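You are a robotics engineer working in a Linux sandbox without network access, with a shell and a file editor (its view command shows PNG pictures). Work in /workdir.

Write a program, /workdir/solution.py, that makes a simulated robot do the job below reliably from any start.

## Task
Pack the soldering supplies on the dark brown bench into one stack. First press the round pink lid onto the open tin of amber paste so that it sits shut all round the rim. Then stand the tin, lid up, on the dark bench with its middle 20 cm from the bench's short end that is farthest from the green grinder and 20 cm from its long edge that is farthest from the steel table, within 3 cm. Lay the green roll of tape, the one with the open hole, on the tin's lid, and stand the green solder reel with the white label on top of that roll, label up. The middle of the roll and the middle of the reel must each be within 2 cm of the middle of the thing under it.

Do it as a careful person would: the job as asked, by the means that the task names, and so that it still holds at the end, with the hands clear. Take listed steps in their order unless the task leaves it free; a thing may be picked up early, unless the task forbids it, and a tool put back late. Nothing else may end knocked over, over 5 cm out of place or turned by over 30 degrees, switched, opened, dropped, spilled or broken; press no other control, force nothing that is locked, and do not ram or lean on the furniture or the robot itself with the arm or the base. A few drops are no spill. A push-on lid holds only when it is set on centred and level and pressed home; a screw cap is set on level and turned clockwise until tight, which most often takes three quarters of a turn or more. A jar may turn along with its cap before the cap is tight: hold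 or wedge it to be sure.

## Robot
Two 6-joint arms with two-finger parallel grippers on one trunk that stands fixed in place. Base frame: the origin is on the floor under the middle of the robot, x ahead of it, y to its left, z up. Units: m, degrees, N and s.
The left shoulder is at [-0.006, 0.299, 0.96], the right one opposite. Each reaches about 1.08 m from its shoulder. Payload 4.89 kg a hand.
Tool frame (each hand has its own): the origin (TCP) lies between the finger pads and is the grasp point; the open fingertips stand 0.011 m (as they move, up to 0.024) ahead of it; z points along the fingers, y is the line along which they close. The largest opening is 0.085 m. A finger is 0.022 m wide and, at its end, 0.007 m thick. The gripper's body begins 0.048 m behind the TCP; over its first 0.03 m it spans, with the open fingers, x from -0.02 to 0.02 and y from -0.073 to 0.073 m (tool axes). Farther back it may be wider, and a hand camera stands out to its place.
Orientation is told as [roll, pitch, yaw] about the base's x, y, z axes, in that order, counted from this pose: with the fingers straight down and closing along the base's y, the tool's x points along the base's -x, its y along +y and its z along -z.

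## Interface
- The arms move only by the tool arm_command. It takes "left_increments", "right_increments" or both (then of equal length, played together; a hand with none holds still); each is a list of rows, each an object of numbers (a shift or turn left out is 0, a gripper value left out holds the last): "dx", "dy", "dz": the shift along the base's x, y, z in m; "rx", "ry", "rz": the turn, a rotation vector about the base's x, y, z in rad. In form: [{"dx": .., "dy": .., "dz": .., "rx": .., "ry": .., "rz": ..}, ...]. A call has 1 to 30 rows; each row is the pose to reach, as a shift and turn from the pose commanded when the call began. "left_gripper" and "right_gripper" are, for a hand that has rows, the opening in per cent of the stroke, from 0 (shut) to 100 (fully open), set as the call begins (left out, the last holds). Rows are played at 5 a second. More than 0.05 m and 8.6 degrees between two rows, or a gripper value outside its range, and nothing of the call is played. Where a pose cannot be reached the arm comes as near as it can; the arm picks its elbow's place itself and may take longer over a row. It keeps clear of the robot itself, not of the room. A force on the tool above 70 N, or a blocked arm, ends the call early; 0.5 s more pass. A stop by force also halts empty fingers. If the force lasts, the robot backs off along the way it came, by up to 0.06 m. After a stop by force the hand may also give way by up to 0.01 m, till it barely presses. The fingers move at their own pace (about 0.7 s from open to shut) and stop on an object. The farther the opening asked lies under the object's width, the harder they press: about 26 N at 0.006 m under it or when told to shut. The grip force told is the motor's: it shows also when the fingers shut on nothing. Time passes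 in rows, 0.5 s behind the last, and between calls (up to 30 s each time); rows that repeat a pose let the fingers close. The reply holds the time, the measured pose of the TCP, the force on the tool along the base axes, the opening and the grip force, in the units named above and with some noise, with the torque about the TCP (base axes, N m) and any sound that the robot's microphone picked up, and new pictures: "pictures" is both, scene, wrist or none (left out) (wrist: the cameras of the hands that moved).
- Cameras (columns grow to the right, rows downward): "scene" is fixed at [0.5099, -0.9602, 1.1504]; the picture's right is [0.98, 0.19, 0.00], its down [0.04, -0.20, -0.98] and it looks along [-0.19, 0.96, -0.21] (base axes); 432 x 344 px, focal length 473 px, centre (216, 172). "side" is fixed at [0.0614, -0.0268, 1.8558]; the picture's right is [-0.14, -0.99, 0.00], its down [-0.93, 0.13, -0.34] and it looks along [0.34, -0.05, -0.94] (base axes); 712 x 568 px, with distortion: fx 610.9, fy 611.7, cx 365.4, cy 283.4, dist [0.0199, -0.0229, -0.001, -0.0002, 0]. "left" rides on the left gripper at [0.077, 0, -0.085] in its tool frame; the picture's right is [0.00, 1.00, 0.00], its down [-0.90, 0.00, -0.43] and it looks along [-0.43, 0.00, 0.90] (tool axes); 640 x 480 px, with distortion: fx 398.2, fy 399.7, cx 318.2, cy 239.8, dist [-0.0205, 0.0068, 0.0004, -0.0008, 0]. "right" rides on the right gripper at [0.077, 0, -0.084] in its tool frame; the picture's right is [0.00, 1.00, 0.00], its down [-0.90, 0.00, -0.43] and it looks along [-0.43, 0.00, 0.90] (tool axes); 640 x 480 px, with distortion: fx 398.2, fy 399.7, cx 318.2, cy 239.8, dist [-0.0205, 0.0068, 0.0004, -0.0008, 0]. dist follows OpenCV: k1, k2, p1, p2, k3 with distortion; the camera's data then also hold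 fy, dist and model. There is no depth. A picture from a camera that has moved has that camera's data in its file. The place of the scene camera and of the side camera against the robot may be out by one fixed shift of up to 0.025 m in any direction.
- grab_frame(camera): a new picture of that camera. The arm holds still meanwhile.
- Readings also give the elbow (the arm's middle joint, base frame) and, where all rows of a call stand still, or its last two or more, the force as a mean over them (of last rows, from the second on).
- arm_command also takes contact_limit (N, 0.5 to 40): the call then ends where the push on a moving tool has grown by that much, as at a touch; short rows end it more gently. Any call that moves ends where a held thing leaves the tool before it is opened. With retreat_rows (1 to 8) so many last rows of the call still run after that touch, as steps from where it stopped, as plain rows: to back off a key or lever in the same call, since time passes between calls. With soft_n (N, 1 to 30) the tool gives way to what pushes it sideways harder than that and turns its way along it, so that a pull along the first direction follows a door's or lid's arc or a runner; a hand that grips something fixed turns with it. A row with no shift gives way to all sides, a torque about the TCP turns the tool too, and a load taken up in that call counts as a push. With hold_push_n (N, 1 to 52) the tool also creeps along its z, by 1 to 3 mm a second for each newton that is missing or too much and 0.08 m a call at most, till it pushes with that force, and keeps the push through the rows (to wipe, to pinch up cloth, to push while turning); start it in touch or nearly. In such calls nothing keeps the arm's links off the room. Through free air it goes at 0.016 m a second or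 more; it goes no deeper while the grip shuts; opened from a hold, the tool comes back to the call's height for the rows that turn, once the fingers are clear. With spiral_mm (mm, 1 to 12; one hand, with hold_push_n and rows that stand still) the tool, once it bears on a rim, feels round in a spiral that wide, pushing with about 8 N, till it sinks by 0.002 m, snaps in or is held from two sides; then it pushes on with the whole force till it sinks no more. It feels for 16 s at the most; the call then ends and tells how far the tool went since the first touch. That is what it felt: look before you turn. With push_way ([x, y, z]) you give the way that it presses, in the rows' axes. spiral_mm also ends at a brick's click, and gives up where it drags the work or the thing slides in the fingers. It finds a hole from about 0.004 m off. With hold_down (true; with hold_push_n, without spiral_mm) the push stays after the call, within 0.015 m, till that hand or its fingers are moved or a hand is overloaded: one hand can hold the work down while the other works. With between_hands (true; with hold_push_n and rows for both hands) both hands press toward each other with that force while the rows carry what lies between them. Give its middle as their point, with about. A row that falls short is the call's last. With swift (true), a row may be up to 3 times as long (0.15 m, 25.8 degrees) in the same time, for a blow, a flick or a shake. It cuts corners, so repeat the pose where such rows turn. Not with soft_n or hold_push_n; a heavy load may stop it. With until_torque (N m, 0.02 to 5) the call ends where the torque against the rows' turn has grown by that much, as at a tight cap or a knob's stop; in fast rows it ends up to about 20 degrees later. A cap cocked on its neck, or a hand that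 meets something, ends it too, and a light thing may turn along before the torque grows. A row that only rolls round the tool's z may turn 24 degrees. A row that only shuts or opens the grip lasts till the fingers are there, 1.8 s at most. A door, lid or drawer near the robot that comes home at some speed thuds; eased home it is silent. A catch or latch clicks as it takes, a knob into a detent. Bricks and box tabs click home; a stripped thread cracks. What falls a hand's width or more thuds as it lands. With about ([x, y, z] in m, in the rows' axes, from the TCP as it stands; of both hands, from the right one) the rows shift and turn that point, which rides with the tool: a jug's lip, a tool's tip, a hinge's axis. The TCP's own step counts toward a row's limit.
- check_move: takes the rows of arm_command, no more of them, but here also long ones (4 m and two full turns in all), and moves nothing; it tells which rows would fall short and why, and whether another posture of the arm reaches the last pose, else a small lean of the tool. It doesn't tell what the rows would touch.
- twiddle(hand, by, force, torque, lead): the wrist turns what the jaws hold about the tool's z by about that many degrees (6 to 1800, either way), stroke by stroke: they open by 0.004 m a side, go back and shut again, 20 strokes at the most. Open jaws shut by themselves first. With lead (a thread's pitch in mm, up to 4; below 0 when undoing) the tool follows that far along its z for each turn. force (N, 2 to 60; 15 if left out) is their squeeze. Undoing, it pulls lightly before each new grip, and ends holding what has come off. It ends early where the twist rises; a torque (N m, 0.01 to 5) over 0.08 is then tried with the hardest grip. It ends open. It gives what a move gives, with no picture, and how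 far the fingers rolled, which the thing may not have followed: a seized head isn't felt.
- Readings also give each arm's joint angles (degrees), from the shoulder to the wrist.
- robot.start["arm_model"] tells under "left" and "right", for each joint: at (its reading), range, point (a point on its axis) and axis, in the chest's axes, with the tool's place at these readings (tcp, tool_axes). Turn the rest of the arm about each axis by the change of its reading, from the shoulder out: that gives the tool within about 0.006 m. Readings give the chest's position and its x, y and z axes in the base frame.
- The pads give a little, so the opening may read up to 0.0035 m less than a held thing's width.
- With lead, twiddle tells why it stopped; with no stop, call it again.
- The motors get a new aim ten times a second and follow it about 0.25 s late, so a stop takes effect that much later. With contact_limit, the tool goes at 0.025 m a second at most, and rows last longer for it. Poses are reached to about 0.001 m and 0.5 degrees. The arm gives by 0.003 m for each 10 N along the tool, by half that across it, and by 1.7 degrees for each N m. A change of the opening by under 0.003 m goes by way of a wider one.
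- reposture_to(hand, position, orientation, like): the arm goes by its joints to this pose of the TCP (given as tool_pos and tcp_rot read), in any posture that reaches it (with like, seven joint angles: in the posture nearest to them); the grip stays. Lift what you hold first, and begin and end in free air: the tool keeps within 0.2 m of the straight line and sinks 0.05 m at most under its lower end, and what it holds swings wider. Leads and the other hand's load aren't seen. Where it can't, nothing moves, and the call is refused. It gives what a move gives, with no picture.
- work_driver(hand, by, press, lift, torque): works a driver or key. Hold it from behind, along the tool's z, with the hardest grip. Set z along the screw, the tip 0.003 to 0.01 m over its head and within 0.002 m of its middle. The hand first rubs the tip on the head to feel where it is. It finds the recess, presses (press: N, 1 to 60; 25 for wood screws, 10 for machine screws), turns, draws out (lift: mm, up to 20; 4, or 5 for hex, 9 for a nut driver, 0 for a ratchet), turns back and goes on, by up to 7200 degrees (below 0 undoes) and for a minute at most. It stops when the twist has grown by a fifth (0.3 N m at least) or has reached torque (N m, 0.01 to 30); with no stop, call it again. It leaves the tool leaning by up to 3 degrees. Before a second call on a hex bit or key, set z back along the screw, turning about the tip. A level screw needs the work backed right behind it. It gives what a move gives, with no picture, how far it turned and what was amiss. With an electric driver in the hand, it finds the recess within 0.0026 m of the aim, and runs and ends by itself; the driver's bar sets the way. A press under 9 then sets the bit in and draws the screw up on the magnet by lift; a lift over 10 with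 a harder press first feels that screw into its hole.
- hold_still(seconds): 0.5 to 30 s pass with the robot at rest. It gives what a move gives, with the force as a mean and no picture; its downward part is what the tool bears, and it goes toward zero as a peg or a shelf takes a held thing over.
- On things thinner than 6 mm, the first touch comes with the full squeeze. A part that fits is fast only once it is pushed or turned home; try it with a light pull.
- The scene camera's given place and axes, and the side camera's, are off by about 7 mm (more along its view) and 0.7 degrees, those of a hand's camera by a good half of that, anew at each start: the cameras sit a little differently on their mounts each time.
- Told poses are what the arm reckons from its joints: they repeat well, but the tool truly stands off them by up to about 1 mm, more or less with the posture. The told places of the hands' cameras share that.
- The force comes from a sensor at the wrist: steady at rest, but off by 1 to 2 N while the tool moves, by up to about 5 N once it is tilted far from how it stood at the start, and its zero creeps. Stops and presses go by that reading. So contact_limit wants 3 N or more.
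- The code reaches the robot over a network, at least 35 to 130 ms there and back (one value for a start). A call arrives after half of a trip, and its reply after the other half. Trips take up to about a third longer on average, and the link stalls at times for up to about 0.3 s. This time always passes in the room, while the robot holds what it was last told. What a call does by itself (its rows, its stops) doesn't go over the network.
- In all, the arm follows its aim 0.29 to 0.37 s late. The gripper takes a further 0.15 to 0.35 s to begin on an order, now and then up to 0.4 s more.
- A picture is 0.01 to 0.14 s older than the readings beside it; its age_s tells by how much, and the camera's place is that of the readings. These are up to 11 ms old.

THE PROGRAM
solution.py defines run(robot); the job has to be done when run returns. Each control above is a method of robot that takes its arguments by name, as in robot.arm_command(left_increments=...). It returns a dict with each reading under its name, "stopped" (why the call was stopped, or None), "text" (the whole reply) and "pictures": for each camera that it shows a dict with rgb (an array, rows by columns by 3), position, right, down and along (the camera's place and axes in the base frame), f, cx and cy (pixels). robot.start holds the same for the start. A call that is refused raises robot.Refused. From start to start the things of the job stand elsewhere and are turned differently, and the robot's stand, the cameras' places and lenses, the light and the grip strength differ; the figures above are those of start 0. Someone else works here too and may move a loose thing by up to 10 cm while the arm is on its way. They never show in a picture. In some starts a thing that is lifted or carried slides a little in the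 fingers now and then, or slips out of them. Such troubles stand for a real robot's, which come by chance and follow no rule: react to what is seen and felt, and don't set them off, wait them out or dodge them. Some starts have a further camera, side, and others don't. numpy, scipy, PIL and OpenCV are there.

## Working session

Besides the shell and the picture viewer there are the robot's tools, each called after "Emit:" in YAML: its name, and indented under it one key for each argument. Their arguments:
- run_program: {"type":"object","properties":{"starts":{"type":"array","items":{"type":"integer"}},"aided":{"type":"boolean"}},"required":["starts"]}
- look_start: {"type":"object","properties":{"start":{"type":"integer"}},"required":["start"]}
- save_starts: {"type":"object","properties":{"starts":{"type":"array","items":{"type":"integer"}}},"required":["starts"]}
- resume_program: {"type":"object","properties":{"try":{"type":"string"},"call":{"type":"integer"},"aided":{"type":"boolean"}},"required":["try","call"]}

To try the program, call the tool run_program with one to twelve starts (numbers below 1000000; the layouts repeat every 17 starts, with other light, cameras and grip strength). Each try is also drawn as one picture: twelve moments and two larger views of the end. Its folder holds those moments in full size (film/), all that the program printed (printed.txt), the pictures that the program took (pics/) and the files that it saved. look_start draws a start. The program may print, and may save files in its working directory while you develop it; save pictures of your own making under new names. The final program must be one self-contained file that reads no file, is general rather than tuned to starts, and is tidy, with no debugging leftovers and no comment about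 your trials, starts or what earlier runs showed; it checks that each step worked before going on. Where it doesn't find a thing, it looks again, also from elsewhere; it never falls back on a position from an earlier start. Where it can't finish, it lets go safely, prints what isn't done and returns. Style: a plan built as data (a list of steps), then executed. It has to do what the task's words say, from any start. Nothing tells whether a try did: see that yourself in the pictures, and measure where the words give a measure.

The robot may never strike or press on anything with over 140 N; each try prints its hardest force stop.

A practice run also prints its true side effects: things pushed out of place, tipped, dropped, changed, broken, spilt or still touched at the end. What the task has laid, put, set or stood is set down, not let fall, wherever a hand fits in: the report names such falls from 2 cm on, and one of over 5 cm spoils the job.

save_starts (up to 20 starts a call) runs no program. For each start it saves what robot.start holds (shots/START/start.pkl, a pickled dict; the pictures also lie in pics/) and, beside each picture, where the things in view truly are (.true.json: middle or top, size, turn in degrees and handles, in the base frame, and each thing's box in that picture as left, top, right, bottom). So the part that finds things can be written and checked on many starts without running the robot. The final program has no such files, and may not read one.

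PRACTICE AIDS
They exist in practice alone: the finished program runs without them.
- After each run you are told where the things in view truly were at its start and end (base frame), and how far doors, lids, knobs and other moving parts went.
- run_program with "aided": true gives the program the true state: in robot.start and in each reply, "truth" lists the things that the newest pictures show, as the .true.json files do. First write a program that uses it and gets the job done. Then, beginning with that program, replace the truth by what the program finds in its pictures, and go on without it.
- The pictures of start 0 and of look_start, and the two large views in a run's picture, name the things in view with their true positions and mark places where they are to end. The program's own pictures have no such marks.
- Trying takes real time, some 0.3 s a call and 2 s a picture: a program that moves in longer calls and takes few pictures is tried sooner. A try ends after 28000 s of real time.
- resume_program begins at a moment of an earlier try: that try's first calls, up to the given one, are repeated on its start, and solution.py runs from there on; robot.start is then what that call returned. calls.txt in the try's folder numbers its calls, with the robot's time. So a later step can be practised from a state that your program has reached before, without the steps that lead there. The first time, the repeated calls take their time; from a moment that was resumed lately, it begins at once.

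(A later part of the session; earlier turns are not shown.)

View /workdir/runs/009_start4/film.png

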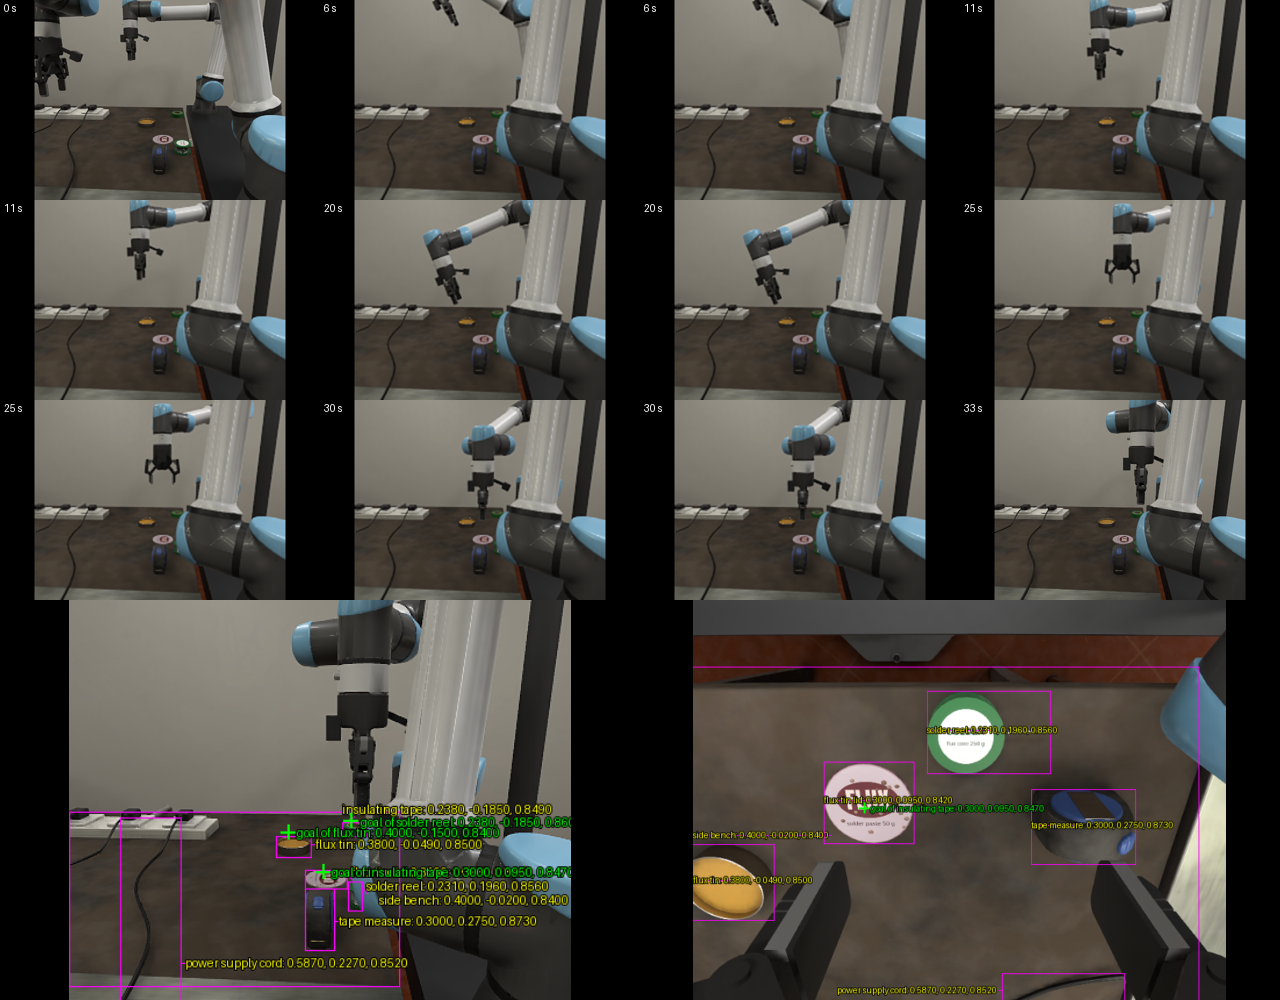

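```bash
cd /workdir; mkdir -p src; cat > src/a_head.py <<'E'
"""Pack the soldering supplies into one stack: lid on tin, tin to its spot, tape, reel.

The things are found with the hand cameras alone. Each is round and of a known size, so one
picture gives its place in space; a hand's camera is calibrated on the spot before that hand
grips anything. Lengths are in m, angles in degrees, forces in N, all in the base frame.
"""
import math
from dataclasses import dataclass

import cv2
import numpy as np
from scipy import ndimage
from scipy.optimize import least_squares
from scipy.spatial.transform import Rotation


# ---------------------------------------------------------------- the things

@dataclass(frozen=True)
class Kind:
    """A round thing, as it shows from above."""
    name: str
    radius: float
    height: float
    circle: float   # radius of the sharp circle on its top face by which it is measured
    channel: int    # the colour channel in which that circle shows best
    ridge: bool     # the circle is a bright line, not the edge of a bright area
    pattern: tuple  # rings (from, to, colour, share of that colour; 0 for none of it)


TIN = Kind("tin", 0.038, 0.020, 0.0373, 2, True,
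           ((0, 0.030, "amber", 0.9), (0.042, 0.047, "amber", 0)))
LID = Kind("lid", 0.040, 0.004, 0.0392, 1, False,
           ((0, 0.024, "maroon", 0.35), (0.031, 0.037, "pale", 0.9), (0.043, 0.047, "pale", 0)))
TAPE = Kind("tape", 0.031, 0.019, 0.0190, 0, False,
            ((0, 0.013, "green", 0), (0, 0.013, "pale", 0), (0.022, 0.029, "green", 0.95)))
REEL = Kind("reel", 0.028, 0.032, 0.0195, 0, False,
            ((0, 0.016, "pale", 0.9), (0.021, 0.026, "green", 0.9)))
STACK = (TIN, LID, TAPE, REEL)

UP = np.array([0.0, 0.0, 1.0])
HAND_DOWN = np.diag([-1.0, 1.0, -1.0])

# The map of the bench: rows run along x, columns along y.
CELL = 0.002
MAP_X = np.arange(0.08, 1.0, CELL)
MAP_Y = np.arange(-0.6, 0.6, CELL)
MAP = np.stack(np.meshgrid(MAP_X, MAP_Y, indexing="ij"), -1)


def norm(v):
    return float(np.linalg.norm(v))


def at_height(xy, z):
    """Points with the x and y of xy, at height z."""
    xy = np.asarray(xy, float)[..., :2]
    return np.concatenate([xy, np.full(xy.shape[:-1] + (1,), z)], -1)


def heading(yaw):
    return np.array([math.cos(math.radians(yaw)), math.sin(math.radians(yaw))])


def hand_axes(yaw, pitch=0.0):
    """The tool's axes with the fingers down. The camera sits on the side of -heading(yaw)."""
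    return Rotation.from_euler("yz", [pitch, yaw], degrees=True).as_matrix() @ HAND_DOWN


def on_map(layer, xy):
    """The values of a map layer at the points xy."""
    cells = (np.asarray(xy)[..., :2] - MAP[0, 0]) / CELL
    rows, columns = np.moveaxis(np.rint(cells).astype(int), -1, 0)
    return layer[rows.clip(0, len(MAP_X) - 1), columns.clip(0, len(MAP_Y) - 1)]


def ring_kernel(inner, outer):
    reach = np.arange(-round(outer / CELL), round(outer / CELL) + 1) * CELL
    radius = np.hypot(reach[:, None], reach)
    kernel = ((radius >= inner) & (radius <= outer)).astype(np.float32)
    return kernel / kernel.sum()


E
cat > src/b_view.py <<'E'
# ---------------------------------------------------------------- seeing

@dataclass
class Disc:
    """The top face of a thing: its middle, its normal and the pixels on its circle."""
    top: np.ndarray
    normal: np.ndarray
    pixels: np.ndarray

    @property
    def xy(self):
        return self.top[:2]

    @property
    def tilt(self):
        return math.degrees(math.acos(min(1.0, self.normal[2])))


class View:
    """A hand camera's picture, with the pose of the hand that took it."""

    def __init__(self, picture, tool_pos, tool_axes, opening, mount=None):
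        self.rgb = np.asarray(picture["rgb"], np.float32)
        self.focal = np.array([picture["f"], picture.get("fy", picture["f"])], float)
        self.centre = np.array([picture["cx"], picture["cy"]], float)
        self.dist = np.asarray(picture.get("dist", np.zeros(5)), float)
        self.tool_pos, self.tool_axes = tool_pos, tool_axes
        told = np.column_stack([picture["right"], picture["down"], picture["along"]])
        self.told_axes = Rotation.from_matrix(told).as_matrix()
        if mount is None:
            mount = np.r_[tool_axes.T @ (picture["position"] - tool_pos), 0, 0, 0]
        self.set_mount(mount)
        self.free = self.clear_of_fingers(opening)
        self.balanced = cv2.GaussianBlur(self.rgb, (0, 0), 0.8) / self.bench_colour()

    def set_mount(self, mount):
        """mount: the camera's place in the tool frame, and its turn from the told axes."""
        self.mount = np.asarray(mount, float)
        self.pos = self.tool_pos + self.tool_axes @ self.mount[:3]
        self.axes = self.told_axes @ Rotation.from_rotvec(self.mount[3:]).as_matrix()

    def project(self, points):
        """Pixels of points in space; those far outside the view go far outside the picture."""
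        local = (points - self.pos) @ self.axes
        x, y = np.moveaxis(local[..., :2] / np.maximum(local[..., 2:], 1e-3), -1, 0)
        k1, k2, p1, p2, k3 = self.dist
        r2 = np.minimum(x * x + y * y, 2.0)
        gain = 1 + r2 * (k1 + r2 * (k2 + r2 * k3))
        bent = np.stack([x * (gain + 2 * p1 * y) + p2 * (r2 + 2 * x * x),
                         y * (gain + 2 * p2 * x) + p1 * (r2 + 2 * y * y)], -1)
        return np.clip(bent * self.focal + self.centre, -5000, 5000)

    def straighten(self, pixels):
        """The directions of pixels in the camera's own axes."""
        matrix = np.array([[self.focal[0], 0, self.centre[0]],
                           [0, self.focal[1], self.centre[1]], [0, 0, 1]])
        flat = cv2.undistortPoints(pixels.reshape(-1, 1, 2), matrix, self.dist)
        return at_height(flat.reshape(-1, 2), 1.0)

    def clear_of_fingers(self, opening):
        """Which pixels show the room and not the hand's own fingers."""
        hidden = np.zeros(self.rgb.shape[:2], np.uint8)
        inner = opening / 2 - 0.001
        for side in (-1, 1):
            corners = [(x, side * y, z) for x in (-0.014, 0.014)
                       for z, outer in ((0.018, inner + 0.012), (-0.02, inner + 0.03),
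                                        (-0.04, 0.075)) for y in (inner, outer)]
            pixels = self.project(self.tool_pos + np.array(corners) @ self.tool_axes.T)
            cv2.fillConvexPoly(hidden, cv2.convexHull(pixels.astype(np.int32)), 1)
        margin = 13 if self.mount[3:].any() else 61
        return 1 - cv2.dilate(hidden, np.ones((margin, margin), np.uint8))

    def bench_colour(self):
        """The prevailing dull colour, which stands in for white balance and exposure."""
        pixels = self.rgb[::4, ::4][self.free[::4, ::4] > 0]
        red, green, blue = pixels.T
        dull = (green > 0.68 * red) & (green < 1.1 * red) & (blue > 0.6 * green) & (blue < red)
        dull &= (green > 25) & (green < 1.5 * np.percentile(green, 40))
        return np.maximum(np.median(pixels[dull] if dull.sum() > 200 else pixels, 0), 1)

    def sample(self, image, points):
        """The image's values at a grid of points in space, and which of those are in sight."""
        pixels = self.project(points).astype(np.float32)
        return (cv2.remap(image, pixels, None, cv2.INTER_LINEAR, None, cv2.BORDER_REPLICATE),
                cv2.remap(self.free, pixels, None, cv2.INTER_NEAREST) > 0)

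    def colours(self, points):
        """Which of the points show each of the things' colours, and which are in sight."""
        values, seen = self.sample(self.balanced, points)
        red, green, blue = np.moveaxis(values, -1, 0)
        return {"green": (green > 1.35 * red) & (green > 1.05 * blue),
                "amber": (green > 1.2) & (blue < 0.95 * green) & (red > 0.85 * green),
                "pale": (green > 1.55) & (blue > 0.95 * green) & (red > 0.65 * green),
                "maroon": (red > 1.25 * green) & (blue > 0.95 * green)}, seen

    def candidates(self, kind, z):
        """Places at height z that have the thing's rings of colour, the best first."""
        colours, seen = self.colours(at_height(MAP, z))
        score = np.ones(seen.shape, np.float32)
        for inner, outer, colour, share in kind.pattern:
            kernel = ring_kernel(inner, outer)
            sight = cv2.filter2D(seen.astype(np.float32), -1, kernel)
            found = cv2.filter2D((colours[colour] & seen).astype(np.float32), -1, kernel)
            found /= np.maximum(sight, 0.25)
            score *= np.minimum(found / share, 1) if share else 1 - found
        score = cv2.GaussianBlur(score, (0, 0), 1.0)
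        peaks = np.argwhere((score > 0.3) & (score == cv2.dilate(score, np.ones((15, 15)))))
        peaks = sorted(map(tuple, peaks), key=lambda cell: -score[cell])
        return [at_height(MAP[cell], z) for cell in peaks[:3]]

    def trace(self, kind, top, normal, span):
        """Pixels on the thing's circle, sought within span of where it is thought to be."""
        across = np.cross(normal, [1.0, 0, 0] if abs(normal[0]) < 0.9 else [0, 1.0, 0])
        across /= norm(across)
        angles = np.linspace(0, 2 * np.pi, 120, endpoint=False)[:, None]
        spokes = np.cos(angles) * across + np.sin(angles) * np.cross(normal, across)
        step = norm(top - self.pos) / self.focal[0] / 4
        margin = max(16, round(0.0025 / step))
        count = math.ceil(span / step) + margin
        radii = kind.circle + step * np.arange(-count, count + 1)
        plane = np.ascontiguousarray(self.rgb[..., kind.channel])
        profiles, seen = self.sample(plane, top + spokes[:, None] * radii[:, None])
        if kind.ridge:
            width = max(4.0, 0.0006 / step)
            profiles = ndimage.gaussian_filter1d(profiles, width, 1)
            response = -ndimage.gaussian_filter1d(profiles, width, 1, order=2) * 4 * width ** 2
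        else:
            response = -ndimage.gaussian_filter1d(profiles, 3.0, 1, order=1) * 12
        best = response[:, margin:-margin].argmax(1) + margin
        rows = np.arange(len(best))
        before, peak, after = (response[rows, best + k] for k in (-1, 0, 1))
        good = (peak > 6) & (peak >= before) & (peak >= after)
        good &= seen[rows, best - 8] & seen[rows, best + 8]
        shift = 0.5 * (before - after) / np.minimum(before - 2 * peak + after, -1e-6)
        radius = radii[best] + step * shift.clip(-1, 1)
        return self.project(top + spokes * radius[:, None])[good]

    def misses(self, radius, top, normal, directions):
        """By how many pixels the directions pass beside a circle in space."""
        rays = directions @ self.axes.T
        depth = ((top - self.pos) @ normal) / (rays @ normal)
        off = np.linalg.norm(self.pos + rays * depth[:, None] - top, axis=1) - radius
        return off * self.focal[0] / depth

    def measure(self, kind, top, normal=UP, fixed_z=False, tilts=False, span=0.008):
        """Fit the thing's circle near top. None if the picture doesn't bear it out."""
        def unpack(values):
            lean = np.r_[values[3:], 1.0] if tilts else UP
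            return np.r_[values[:2], top[2] if fixed_z else values[2]], lean / norm(lean)

        values = np.r_[top, normal[:2] / normal[2]][:5 if tilts else 2 if fixed_z else 3]
        for reach in (span, span / 2, 0.002):
            pixels = self.trace(kind, *unpack(values), reach)
            if len(pixels) < 30:
                return None
            directions = self.straighten(pixels)
            for scale in (3.0, 0.7):
                fit = least_squares(lambda v: self.misses(kind.circle, *unpack(v), directions),
                                    values, loss="cauchy", f_scale=scale, max_nfev=40,
                                    x_scale=np.r_[1, 1, 1, 30, 30][:len(values)])
                values = fit.x
            if norm(values[:2] - top[:2]) > 0.03 or abs(unpack(values)[0][2] - top[2]) > 0.08:
                return None
        close = abs(fit.fun) < 1.0 + 0.0003 * self.focal[0] / norm(top - self.pos)
        if close.sum() < max(35, 0.7 * len(pixels)):
            return None
        return Disc(*unpack(values), pixels[close])


E
cat > tv.py <<'E'
import pickle, sys, time, numpy as np
exec(open('src/a_head.py').read()+open('src/b_view.py').read())
NAME={'tin':'flux tin','lid':'flux tin lid','tape':'insulating tape','reel':'solder reel'}
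def mk(l,mount=None):
    st=l['state']; h=l['cam']
    return View(l['pic'],np.array(st[h+'_tool_pos']),Rotation.from_euler('xyz',st[h+'_tcp_rot'],degrees=True).as_matrix()@HAND_DOWN,st[h+'_grip_width'],mount)
def true_top(l,k):
    t=l['truth'].get(NAME[k.name]); 
    if t is None: return None
    c=np.r_[t['centre'][:2],t['foot_top_z'][1]]
    if k is REEL: c[:2]-=0.016*heading(t['yaw'])
    return c
S=[1,2,3,4,5,6,9,10,11,13,14,15]
LOG={s:pickle.load(open(f'runs/009_start{s}/log.pkl','rb')) for s in S}
E
cat > t1.py <<'E'
exec(open('tv.py').read())
t0=time.time(); n=0; stat={}
for s in S:
    for l in LOG[s]:
        v=mk(l)
        for k in STACK:
            c=true_top(LOG[s][-1],k); n+=1
            if c is None: continue
            ring=c+np.array([[np.cos(a),np.sin(a),0] for a in np.linspace(0,6.28,24)])[None]*k.circle
            vis=v.sample(v.balanced,ring)[1].mean()
            cand=v.candidates(k,0.84+k.height); ds=[v.measure(k,p) for p in cand]; ds=[d for d in ds if d]
            ok=[d for d in ds if norm(d.xy-c[:2])<0.03]
            if len(ok)<len(ds): print('FALSE',s,l['tag'],k.name,[d.top.round(3) for d in ds],c)
            if not ok and vis>0.6: print('MISS',s,l['tag'],k.name,round(vis,2),[p.round(3) for p in cand],c)
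            if ok and vis>0.95: stat.setdefault((k.name,l['tag'][:6]=='survey'),[]).append(np.r_[ok[0].top-c,len(ok[0].pixels)/1000])
for k,a in stat.items(): print(k,len(a),(np.mean(a,0)*1000).round(1),(np.std(a,0)*1000).round(1))
print((time.time()-t0)/n)
E
python3 t1.py
```

```text
MISS 1 survey2 tape 1.0 [array([ 0.384, -0.324,  0.859]), array([ 0.382, -0.37 ,  0.859])] [ 0.382 -0.323  0.859]
FALSE 4 survey2 tape [array([ 0.254, -0.158,  0.91 ])] [ 0.238 -0.185  0.859]
MISS 4 survey2 tape 1.0 [array([ 0.236, -0.182,  0.859])] [ 0.238 -0.185  0.859]
FALSE 5 tin3 tape [array([0.336, 0.067, 0.885])] [ 0.322 -0.048  0.859]
MISS 6 survey2 tape 1.0 [array([ 0.362, -0.276,  0.859])] [ 0.356 -0.276  0.859]
FALSE 10 survey tape [array([ 0.34 , -0.204,  0.902]), array([0.372, 0.247, 0.872])] [ 0.337 -0.204  0.859]
FALSE 10 tin0 tape [array([ 0.331, -0.187,  0.877]), array([0.366, 0.26 , 0.882])] [ 0.337 -0.204  0.859]
FALSE 10 tin4 tape [array([0.372, 0.235, 0.865])] [ 0.337 -0.204  0.859]
FALSE 11 survey2 tape [array([ 0.258, -0.143,  0.911])] [ 0.24  -0.167  0.859]
MISS 11 survey2 tape 1.0 [array([ 0.24 , -0.166,  0.859])] [ 0.24  -0.167  0.859]
MISS 14 survey tin 0.62 [array([0.228, 0.01 , 0.86 ]), array([ 0.23 , -0.252,  0.86 ]), array([ 0.232, -0.326,  0.86 ])] [ 0.646 -0.071  0.86 ]
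FALSE 14 tin0 tape [array([0.631, 0.161, 0.861])] [ 0.512 -0.172  0.859]
FALSE 14 tin4 tape [array([0.633, 0.139, 0.864])] [ 0.512 -0.172  0.859]
FALSE 15 tin1 tape [array([0.387, 0.132, 0.887])] [ 0.304 -0.143  0.859]
('lid', True) 23 [ -2.2   4.   -4.  120. ] [3.6 3.8 5.1 0. ]
('tape', True) 17 [  5.    5.2  50.  120. ] [ 7.8 10.2  5.7  0. ]
('reel', True) 17 [ -1.1  -3.8  23.  119.9] [4.  6.4 5.9 0.5]
('tin', False) 78 [ -0.4   1.5   2.  119.9] [3.1 3.4 4.1 0.5]
('tape', False) 42 [ -4.6   4.   19.6 118.8] [5.9 6.5 4.8 6.5]
('lid', False) 33 [ -1.    2.2  -2.2 119.2] [2.8 2.8 4.1 2.5]
('reel', False) 37 [ -3.5   0.3   8.8 119.3] [3.6 6.2 4.2 4.1]
('tin', True) 13 [ -1.6   2.8  -1.3 118.2] [3.4 3.1 4.1 3.6]
0.11900275182433245
```

```bash
cd /workdir; sed -i 's/TAPE = Kind("tape", 0.031, 0.019, 0.0190, 0, False,/TAPE = Kind("tape", 0.031, 0.019, 0.0209, 0, False,/; s/((0, 0.013, "green", 0), (0, 0.013, "pale", 0), (0.022, 0.029, "green", 0.95)))/((0, 0.015, "green", 0), (0.017, 0.021, "amber", 0.4), (0.023, 0.029, "green", 0.95)))/; s/0.032, 0.0195, 0, False/0.032, 0.0203, 0, False/; s/(0.021, 0.026, "green", 0.9)/(0.022, 0.027, "green", 0.85)/' src/a_head.py; python3 t1.py | tail -14
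cat > t2.py <<'E'
exec(open('tv.py').read())
def get(v,k,c):
    cand=[p for p in v.candidates(k,0.84+k.height) if norm(p[:2]-c[:2])<0.03]
    return v.measure(k,cand[0]) if cand else None
for variant in ('tool','told'):
  print(variant); out=[]
  for s in S:
    V=[mk(l) for l in LOG[s][2:8]]; c=true_top(LOG[s][-1],TIN); D=[get(v,TIN,c) for v in V]
    dirs=[v.straighten(d.pixels) for v,d in zip(V,D)]
    base=[v.mount.copy() for v in V]; m0=np.mean(base,0)
    def res(p):
        r=[]
        for v,d,b in zip(V,dirs,base):
            v.set_mount((m0 if variant=='tool' else b)+p[:6]); r.append(v.misses(p[9],p[6:9],UP,d))
        return np.concatenate(r)
    f=least_squares(res,np.r_[np.zeros(6),c,TIN.circle],loss='soft_l1',f_scale=0.3,x_scale=1e-3); p=f.x; res(p)
    per=np.array([v.measure(TIN,p[6:9],fixed_z=True).xy-p[6:8] for v in V])
    row=[]
    for k in (LID,TAPE,REEL):
        ls=[l for l in LOG[s] if l['tag']==NAME[k.name]+'1']
        if not ls: row+=[np.nan]*3; continue
        v=mk(ls[0]); v=mk(ls[0],(m0 if variant=='tool' else v.mount)+p[:6]); ck=true_top(ls[0],k); d=get(v,k,ck); row+=list(d.top-ck-(p[6:9]-c))
    out.append(row)
    if variant=='tool': print(s,'t',(p[:3]*1000).round(1),'r',np.degrees(p[3:6]).round(2),'err',((p[6:9]-c)*1000).round(1),'R',round(p[9]*1000,2),'rms',f.fun.std().round(2),'maxview',(abs(per).max()*1000).round(2))
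    else: print(s,f.fun.std().round(2),((p[6:9]-c)*1000).round(1),end='; ')
  print('\n',(np.nanmean(out,0)*1000).round(1),'\n',(np.nanstd(out,0)*1000).round(1))
E
python3 t2.py
```

```text
MISS 14 survey tin 0.62 [array([0.228, 0.01 , 0.86 ]), array([ 0.23 , -0.252,  0.86 ]), array([ 0.232, -0.326,  0.86 ])] [ 0.646 -0.071  0.86 ]
('lid', True) 23 [ -2.2   4.   -4.  120. ] [3.6 3.8 5.1 0. ]
('tape', True) 21 [ -0.8   2.5   1.1 120. ] [3.4 3.2 5.4 0. ]
('reel', True) 17 [ -1.7   2.9   2.7 119.9] [3.  3.1 5.9 0.5]
('tin', False) 78 [ -0.4   1.5   2.  119.9] [3.1 3.4 4.1 0.5]
('tape', False) 39 [ 1.0e-01  1.4e+00 -1.9e+00  1.2e+02] [3.2 3.4 4.3 0. ]
('lid', False) 33 [ -1.    2.2  -2.2 119.2] [2.8 2.8 4.1 2.5]
('reel', False) 36 [ -1.7   1.7  -0.  119.3] [3.  3.4 4.  4.1]
('tin', True) 13 [ -1.6   2.8  -1.3 118.2] [3.4 3.1 4.1 3.6]
0.11199619312111925
tool
1 t [-0.8 -2.   8.5] r [ 0.04 -0.26 -0.24] err [0.7 0.4 0.1] R 37.34 rms 0.2 maxview 0.25
2 t [-0.7  0.1  2.1] r [-0.08 -0.12 -0.65] err [-0.3 -0.  -1.5] R 37.29 rms 0.29 maxview 0.4
3 t [-5.5 -2.3 11.4] r [-0.15 -0.38 -0.5 ] err [ 0.   0.4 -1. ] R 37.26 rms 0.19 maxview 0.16
4 t [-2.1 -4.7  4.1] r [-0.11 -0.03  0.25] err [ 0.1 -0.4 -0.5] R 37.28 rms 0.2 maxview 0.14
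5 t [-2.8 -4.3  4.2] r [-0.16  0.02  0.43] err [-0.   0.3 -0.8] R 37.23 rms 0.24 maxview 0.29
6 t [ 5.2  2.7 -1.6] r [ 0.19 -0.06  0.04] err [-0.2  0.1 -0.9] R 37.39 rms 0.29 maxview 0.22
9 t [-2.  -2.9  1.4] r [-0.25 -0.14 -0.29] err [ 0.2 -0.1 -0.5] R 37.29 rms 0.31 maxview 0.54
10 t [-4.2  0.2 -4.2] r [0.16 0.03 0.16] err [0.6 0.7 0.3] R 37.23 rms 0.2 maxview 0.17
11 t [-2.9 -3.1 -1.6] r [0.31 0.25 0.02] err [ 0.5 -0.1 -0.1] R 37.03 rms 0.2 maxview 0.25
13 t [0.2 1.8 1.2] r [ 0.26 -0.11  0.19] err [-0.2  0.4 -0.4] R 37.19 rms 0.22 maxview 0.24
14 t [-4.  -2.8  2.4] r [ 0.1  -0.65  0.29] err [ 0.1  0.1 -0.4] R 37.26 rms 0.18 maxview 0.12
15 t [-0.6 -4.3  2.6] r [-0.12 -0.34  0.53] err [-0.3 -0.  -0.3] R 37.19 rms 0.22 maxview 0.16

 [ 0.6  0.1 -3.1  1.7 -0.2 -3.5  0.5 -0.2 -2.8] 
 [0.4 0.2 0.4 0.3 0.3 0.5 0.3 0.2 0.5]
told
1 0.22 [ 0.9 -0.3  0.3]; 2 0.23 [-0.9 -0.8 -0.1]; 3 0.26 [0.8 0.3 0.2]; 4 0.22 [ 0.1  0.6 -1. ]; 5 0.17 [ 0.3  0.8 -0.8]; 6 0.27 [-0.6  0.8 -0.6]; 9 0.25 [-0.6  0.1  0. ]; 10 0.23 [1.4 0.8 1.4]; 11 0.2 [-0.1 -0.8  0.1]; 13 0.2 [-0.3  1.4 -0. ]; 14 0.19 [-0.5  0.7 -0. ]; 15 0.27 [-1.2  0.4  0.3]; 
 [ 0.7  0.  -3.5  1.8 -0.1 -3.8  0.7 -0.1 -3.2] 
 [0.3 0.2 0.4 0.2 0.2 0.5 0.3 0.2 0.6]
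```

```bash
cd /workdir; ls; cat src/a_head.py; cat src/b_view.py
```

```text
e1.py
e2.py
e3.py
e4.py
e5.py
e6.py
e7.py
lib0.py
mont.py
pics
runs
shots
solution.py
src
start0
summ.py
t1.py
t2.py
tv.py
v
"""Pack the soldering supplies into one stack: lid on tin, tin to its spot, tape, reel.

The things are found with the hand cameras alone. Each is round and of a known size, so one
picture gives its place in space; a hand's camera is calibrated on the spot before that hand
grips anything. Lengths are in m, angles in degrees, forces in N, all in the base frame.
"""
import math
from dataclasses import dataclass

import cv2
import numpy as np
from scipy import ndimage
from scipy.optimize import least_squares
from scipy.spatial.transform import Rotation


# ---------------------------------------------------------------- the things

@dataclass(frozen=True)
class Kind:
    """A round thing, as it shows from above."""
    name: str
    radius: float
    height: float
    circle: float   # radius of the sharp circle on its top face by which it is measured
    channel: int    # the colour channel in which that circle shows best
    ridge: bool     # the circle is a bright line, not the edge of a bright area
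    pattern: tuple  # rings (from, to, colour, share of that colour; 0 for none of it)


TIN = Kind("tin", 0.038, 0.020, 0.0373, 2, True,
           ((0, 0.030, "amber", 0.9), (0.042, 0.047, "amber", 0)))
LID = Kind("lid", 0.040, 0.004, 0.0392, 1, False,
           ((0, 0.024, "maroon", 0.35), (0.031, 0.037, "pale", 0.9), (0.043, 0.047, "pale", 0)))
TAPE = Kind("tape", 0.031, 0.019, 0.0209, 0, False,
            ((0, 0.015, "green", 0), (0.017, 0.021, "amber", 0.4), (0.023, 0.029, "green", 0.95)))
REEL = Kind("reel", 0.028, 0.032, 0.0203, 0, False,
            ((0, 0.016, "pale", 0.9), (0.022, 0.027, "green", 0.85)))
STACK = (TIN, LID, TAPE, REEL)

UP = np.array([0.0, 0.0, 1.0])
HAND_DOWN = np.diag([-1.0, 1.0, -1.0])

# The map of the bench: rows run along x, columns along y.
CELL = 0.002
MAP_X = np.arange(0.08, 1.0, CELL)
MAP_Y = np.arange(-0.6, 0.6, CELL)
MAP = np.stack(np.meshgrid(MAP_X, MAP_Y, indexing="ij"), -1)


def norm(v):
    return float(np.linalg.norm(v))


def at_height(xy, z):
    """Points with the x and y of xy, at height z."""
    xy = np.asarray(xy, float)[..., :2]
    return np.concatenate([xy, np.full(xy.shape[:-1] + (1,), z)], -1)


def heading(yaw):
    return np.array([math.cos(math.radians(yaw)), math.sin(math.radians(yaw))])


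def hand_axes(yaw, pitch=0.0):
    """The tool's axes with the fingers down. The camera sits on the side of -heading(yaw)."""
    return Rotation.from_euler("yz", [pitch, yaw], degrees=True).as_matrix() @ HAND_DOWN


def on_map(layer, xy):
    """The values of a map layer at the points xy."""
    cells = (np.asarray(xy)[..., :2] - MAP[0, 0]) / CELL
    rows, columns = np.moveaxis(np.rint(cells).astype(int), -1, 0)
    return layer[rows.clip(0, len(MAP_X) - 1), columns.clip(0, len(MAP_Y) - 1)]


def ring_kernel(inner, outer):
    reach = np.arange(-round(outer / CELL), round(outer / CELL) + 1) * CELL
    radius = np.hypot(reach[:, None], reach)
    kernel = ((radius >= inner) & (radius <= outer)).astype(np.float32)
    return kernel / kernel.sum()


# ---------------------------------------------------------------- seeing

@dataclass
class Disc:
    """The top face of a thing: its middle, its normal and the pixels on its circle."""
    top: np.ndarray
    normal: np.ndarray
    pixels: np.ndarray

    @property
    def xy(self):
        return self.top[:2]

    @property
    def tilt(self):
        return math.degrees(math.acos(min(1.0, self.normal[2])))


class View:
    """A hand camera's picture, with the pose of the hand that took it."""

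    def __init__(self, picture, tool_pos, tool_axes, opening, mount=None):
        self.rgb = np.asarray(picture["rgb"], np.float32)
        self.focal = np.array([picture["f"], picture.get("fy", picture["f"])], float)
        self.centre = np.array([picture["cx"], picture["cy"]], float)
        self.dist = np.asarray(picture.get("dist", np.zeros(5)), float)
        self.tool_pos, self.tool_axes = tool_pos, tool_axes
        told = np.column_stack([picture["right"], picture["down"], picture["along"]])
        self.told_axes = Rotation.from_matrix(told).as_matrix()
        if mount is None:
            mount = np.r_[tool_axes.T @ (picture["position"] - tool_pos), 0, 0, 0]
        self.set_mount(mount)
        self.free = self.clear_of_fingers(opening)
        self.balanced = cv2.GaussianBlur(self.rgb, (0, 0), 0.8) / self.bench_colour()

    def set_mount(self, mount):
        """mount: the camera's place in the tool frame, and its turn from the told axes."""
        self.mount = np.asarray(mount, float)
        self.pos = self.tool_pos + self.tool_axes @ self.mount[:3]
        self.axes = self.told_axes @ Rotation.from_rotvec(self.mount[3:]).as_matrix()

    def project(self, points):
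        """Pixels of points in space; those far outside the view go far outside the picture."""
        local = (points - self.pos) @ self.axes
        x, y = np.moveaxis(local[..., :2] / np.maximum(local[..., 2:], 1e-3), -1, 0)
        k1, k2, p1, p2, k3 = self.dist
        r2 = np.minimum(x * x + y * y, 2.0)
        gain = 1 + r2 * (k1 + r2 * (k2 + r2 * k3))
        bent = np.stack([x * (gain + 2 * p1 * y) + p2 * (r2 + 2 * x * x),
                         y * (gain + 2 * p2 * x) + p1 * (r2 + 2 * y * y)], -1)
        return np.clip(bent * self.focal + self.centre, -5000, 5000)

    def straighten(self, pixels):
        """The directions of pixels in the camera's own axes."""
        matrix = np.array([[self.focal[0], 0, self.centre[0]],
                           [0, self.focal[1], self.centre[1]], [0, 0, 1]])
        flat = cv2.undistortPoints(pixels.reshape(-1, 1, 2), matrix, self.dist)
        return at_height(flat.reshape(-1, 2), 1.0)

    def clear_of_fingers(self, opening):
        """Which pixels show the room and not the hand's own fingers."""
        hidden = np.zeros(self.rgb.shape[:2], np.uint8)
        inner = opening / 2 - 0.001
        for side in (-1, 1):
            corners = [(x, side * y, z) for x in (-0.014, 0.014)
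                       for z, outer in ((0.018, inner + 0.012), (-0.02, inner + 0.03),
                                        (-0.04, 0.075)) for y in (inner, outer)]
            pixels = self.project(self.tool_pos + np.array(corners) @ self.tool_axes.T)
            cv2.fillConvexPoly(hidden, cv2.convexHull(pixels.astype(np.int32)), 1)
        margin = 13 if self.mount[3:].any() else 61
        return 1 - cv2.dilate(hidden, np.ones((margin, margin), np.uint8))

    def bench_colour(self):
        """The prevailing dull colour, which stands in for white balance and exposure."""
        pixels = self.rgb[::4, ::4][self.free[::4, ::4] > 0]
        red, green, blue = pixels.T
        dull = (green > 0.68 * red) & (green < 1.1 * red) & (blue > 0.6 * green) & (blue < red)
        dull &= (green > 25) & (green < 1.5 * np.percentile(green, 40))
        return np.maximum(np.median(pixels[dull] if dull.sum() > 200 else pixels, 0), 1)

    def sample(self, image, points):
        """The image's values at a grid of points in space, and which of those are in sight."""
        pixels = self.project(points).astype(np.float32)
        return (cv2.remap(image, pixels, None, cv2.INTER_LINEAR, None, cv2.BORDER_REPLICATE),
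                cv2.remap(self.free, pixels, None, cv2.INTER_NEAREST) > 0)

    def colours(self, points):
        """Which of the points show each of the things' colours, and which are in sight."""
        values, seen = self.sample(self.balanced, points)
        red, green, blue = np.moveaxis(values, -1, 0)
        return {"green": (green > 1.35 * red) & (green > 1.05 * blue),
                "amber": (green > 1.2) & (blue < 0.95 * green) & (red > 0.85 * green),
                "pale": (green > 1.55) & (blue > 0.95 * green) & (red > 0.65 * green),
                "maroon": (red > 1.25 * green) & (blue > 0.95 * green)}, seen

    def candidates(self, kind, z):
        """Places at height z that have the thing's rings of colour, the best first."""
        colours, seen = self.colours(at_height(MAP, z))
        score = np.ones(seen.shape, np.float32)
        for inner, outer, colour, share in kind.pattern:
            kernel = ring_kernel(inner, outer)
            sight = cv2.filter2D(seen.astype(np.float32), -1, kernel)
            found = cv2.filter2D((colours[colour] & seen).astype(np.float32), -1, kernel)
            found /= np.maximum(sight, 0.25)
            score *= np.minimum(found / share, 1) if share else 1 - found
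        score = cv2.GaussianBlur(score, (0, 0), 1.0)
        peaks = np.argwhere((score > 0.3) & (score == cv2.dilate(score, np.ones((15, 15)))))
        peaks = sorted(map(tuple, peaks), key=lambda cell: -score[cell])
        return [at_height(MAP[cell], z) for cell in peaks[:3]]

    def trace(self, kind, top, normal, span):
        """Pixels on the thing's circle, sought within span of where it is thought to be."""
        across = np.cross(normal, [1.0, 0, 0] if abs(normal[0]) < 0.9 else [0, 1.0, 0])
        across /= norm(across)
        angles = np.linspace(0, 2 * np.pi, 120, endpoint=False)[:, None]
        spokes = np.cos(angles) * across + np.sin(angles) * np.cross(normal, across)
        step = norm(top - self.pos) / self.focal[0] / 4
        margin = max(16, round(0.0025 / step))
        count = math.ceil(span / step) + margin
        radii = kind.circle + step * np.arange(-count, count + 1)
        plane = np.ascontiguousarray(self.rgb[..., kind.channel])
        profiles, seen = self.sample(plane, top + spokes[:, None] * radii[:, None])
        if kind.ridge:
            width = max(4.0, 0.0006 / step)
            profiles = ndimage.gaussian_filter1d(profiles, width, 1)
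            response = -ndimage.gaussian_filter1d(profiles, width, 1, order=2) * 4 * width ** 2
        else:
            response = -ndimage.gaussian_filter1d(profiles, 3.0, 1, order=1) * 12
        best = response[:, margin:-margin].argmax(1) + margin
        rows = np.arange(len(best))
        before, peak, after = (response[rows, best + k] for k in (-1, 0, 1))
        good = (peak > 6) & (peak >= before) & (peak >= after)
        good &= seen[rows, best - 8] & seen[rows, best + 8]
        shift = 0.5 * (before - after) / np.minimum(before - 2 * peak + after, -1e-6)
        radius = radii[best] + step * shift.clip(-1, 1)
        return self.project(top + spokes * radius[:, None])[good]

    def misses(self, radius, top, normal, directions):
        """By how many pixels the directions pass beside a circle in space."""
        rays = directions @ self.axes.T
        depth = ((top - self.pos) @ normal) / (rays @ normal)
        off = np.linalg.norm(self.pos + rays * depth[:, None] - top, axis=1) - radius
        return off * self.focal[0] / depth

    def measure(self, kind, top, normal=UP, fixed_z=False, tilts=False, span=0.008):
        """Fit the thing's circle near top. None if the picture doesn't bear it out."""
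        def unpack(values):
            lean = np.r_[values[3:], 1.0] if tilts else UP
            return np.r_[values[:2], top[2] if fixed_z else values[2]], lean / norm(lean)

        values = np.r_[top, normal[:2] / normal[2]][:5 if tilts else 2 if fixed_z else 3]
        for reach in (span, span / 2, 0.002):
            pixels = self.trace(kind, *unpack(values), reach)
            if len(pixels) < 30:
                return None
            directions = self.straighten(pixels)
            for scale in (3.0, 0.7):
                fit = least_squares(lambda v: self.misses(kind.circle, *unpack(v), directions),
                                    values, loss="cauchy", f_scale=scale, max_nfev=40,
                                    x_scale=np.r_[1, 1, 1, 30, 30][:len(values)])
                values = fit.x
            if norm(values[:2] - top[:2]) > 0.03 or abs(unpack(values)[0][2] - top[2]) > 0.08:
                return None
        close = abs(fit.fun) < 1.0 + 0.0003 * self.focal[0] / norm(top - self.pos)
        if close.sum() < max(35, 0.7 * len(pixels)):
            return None
        return Disc(*unpack(values), pixels[close])
```

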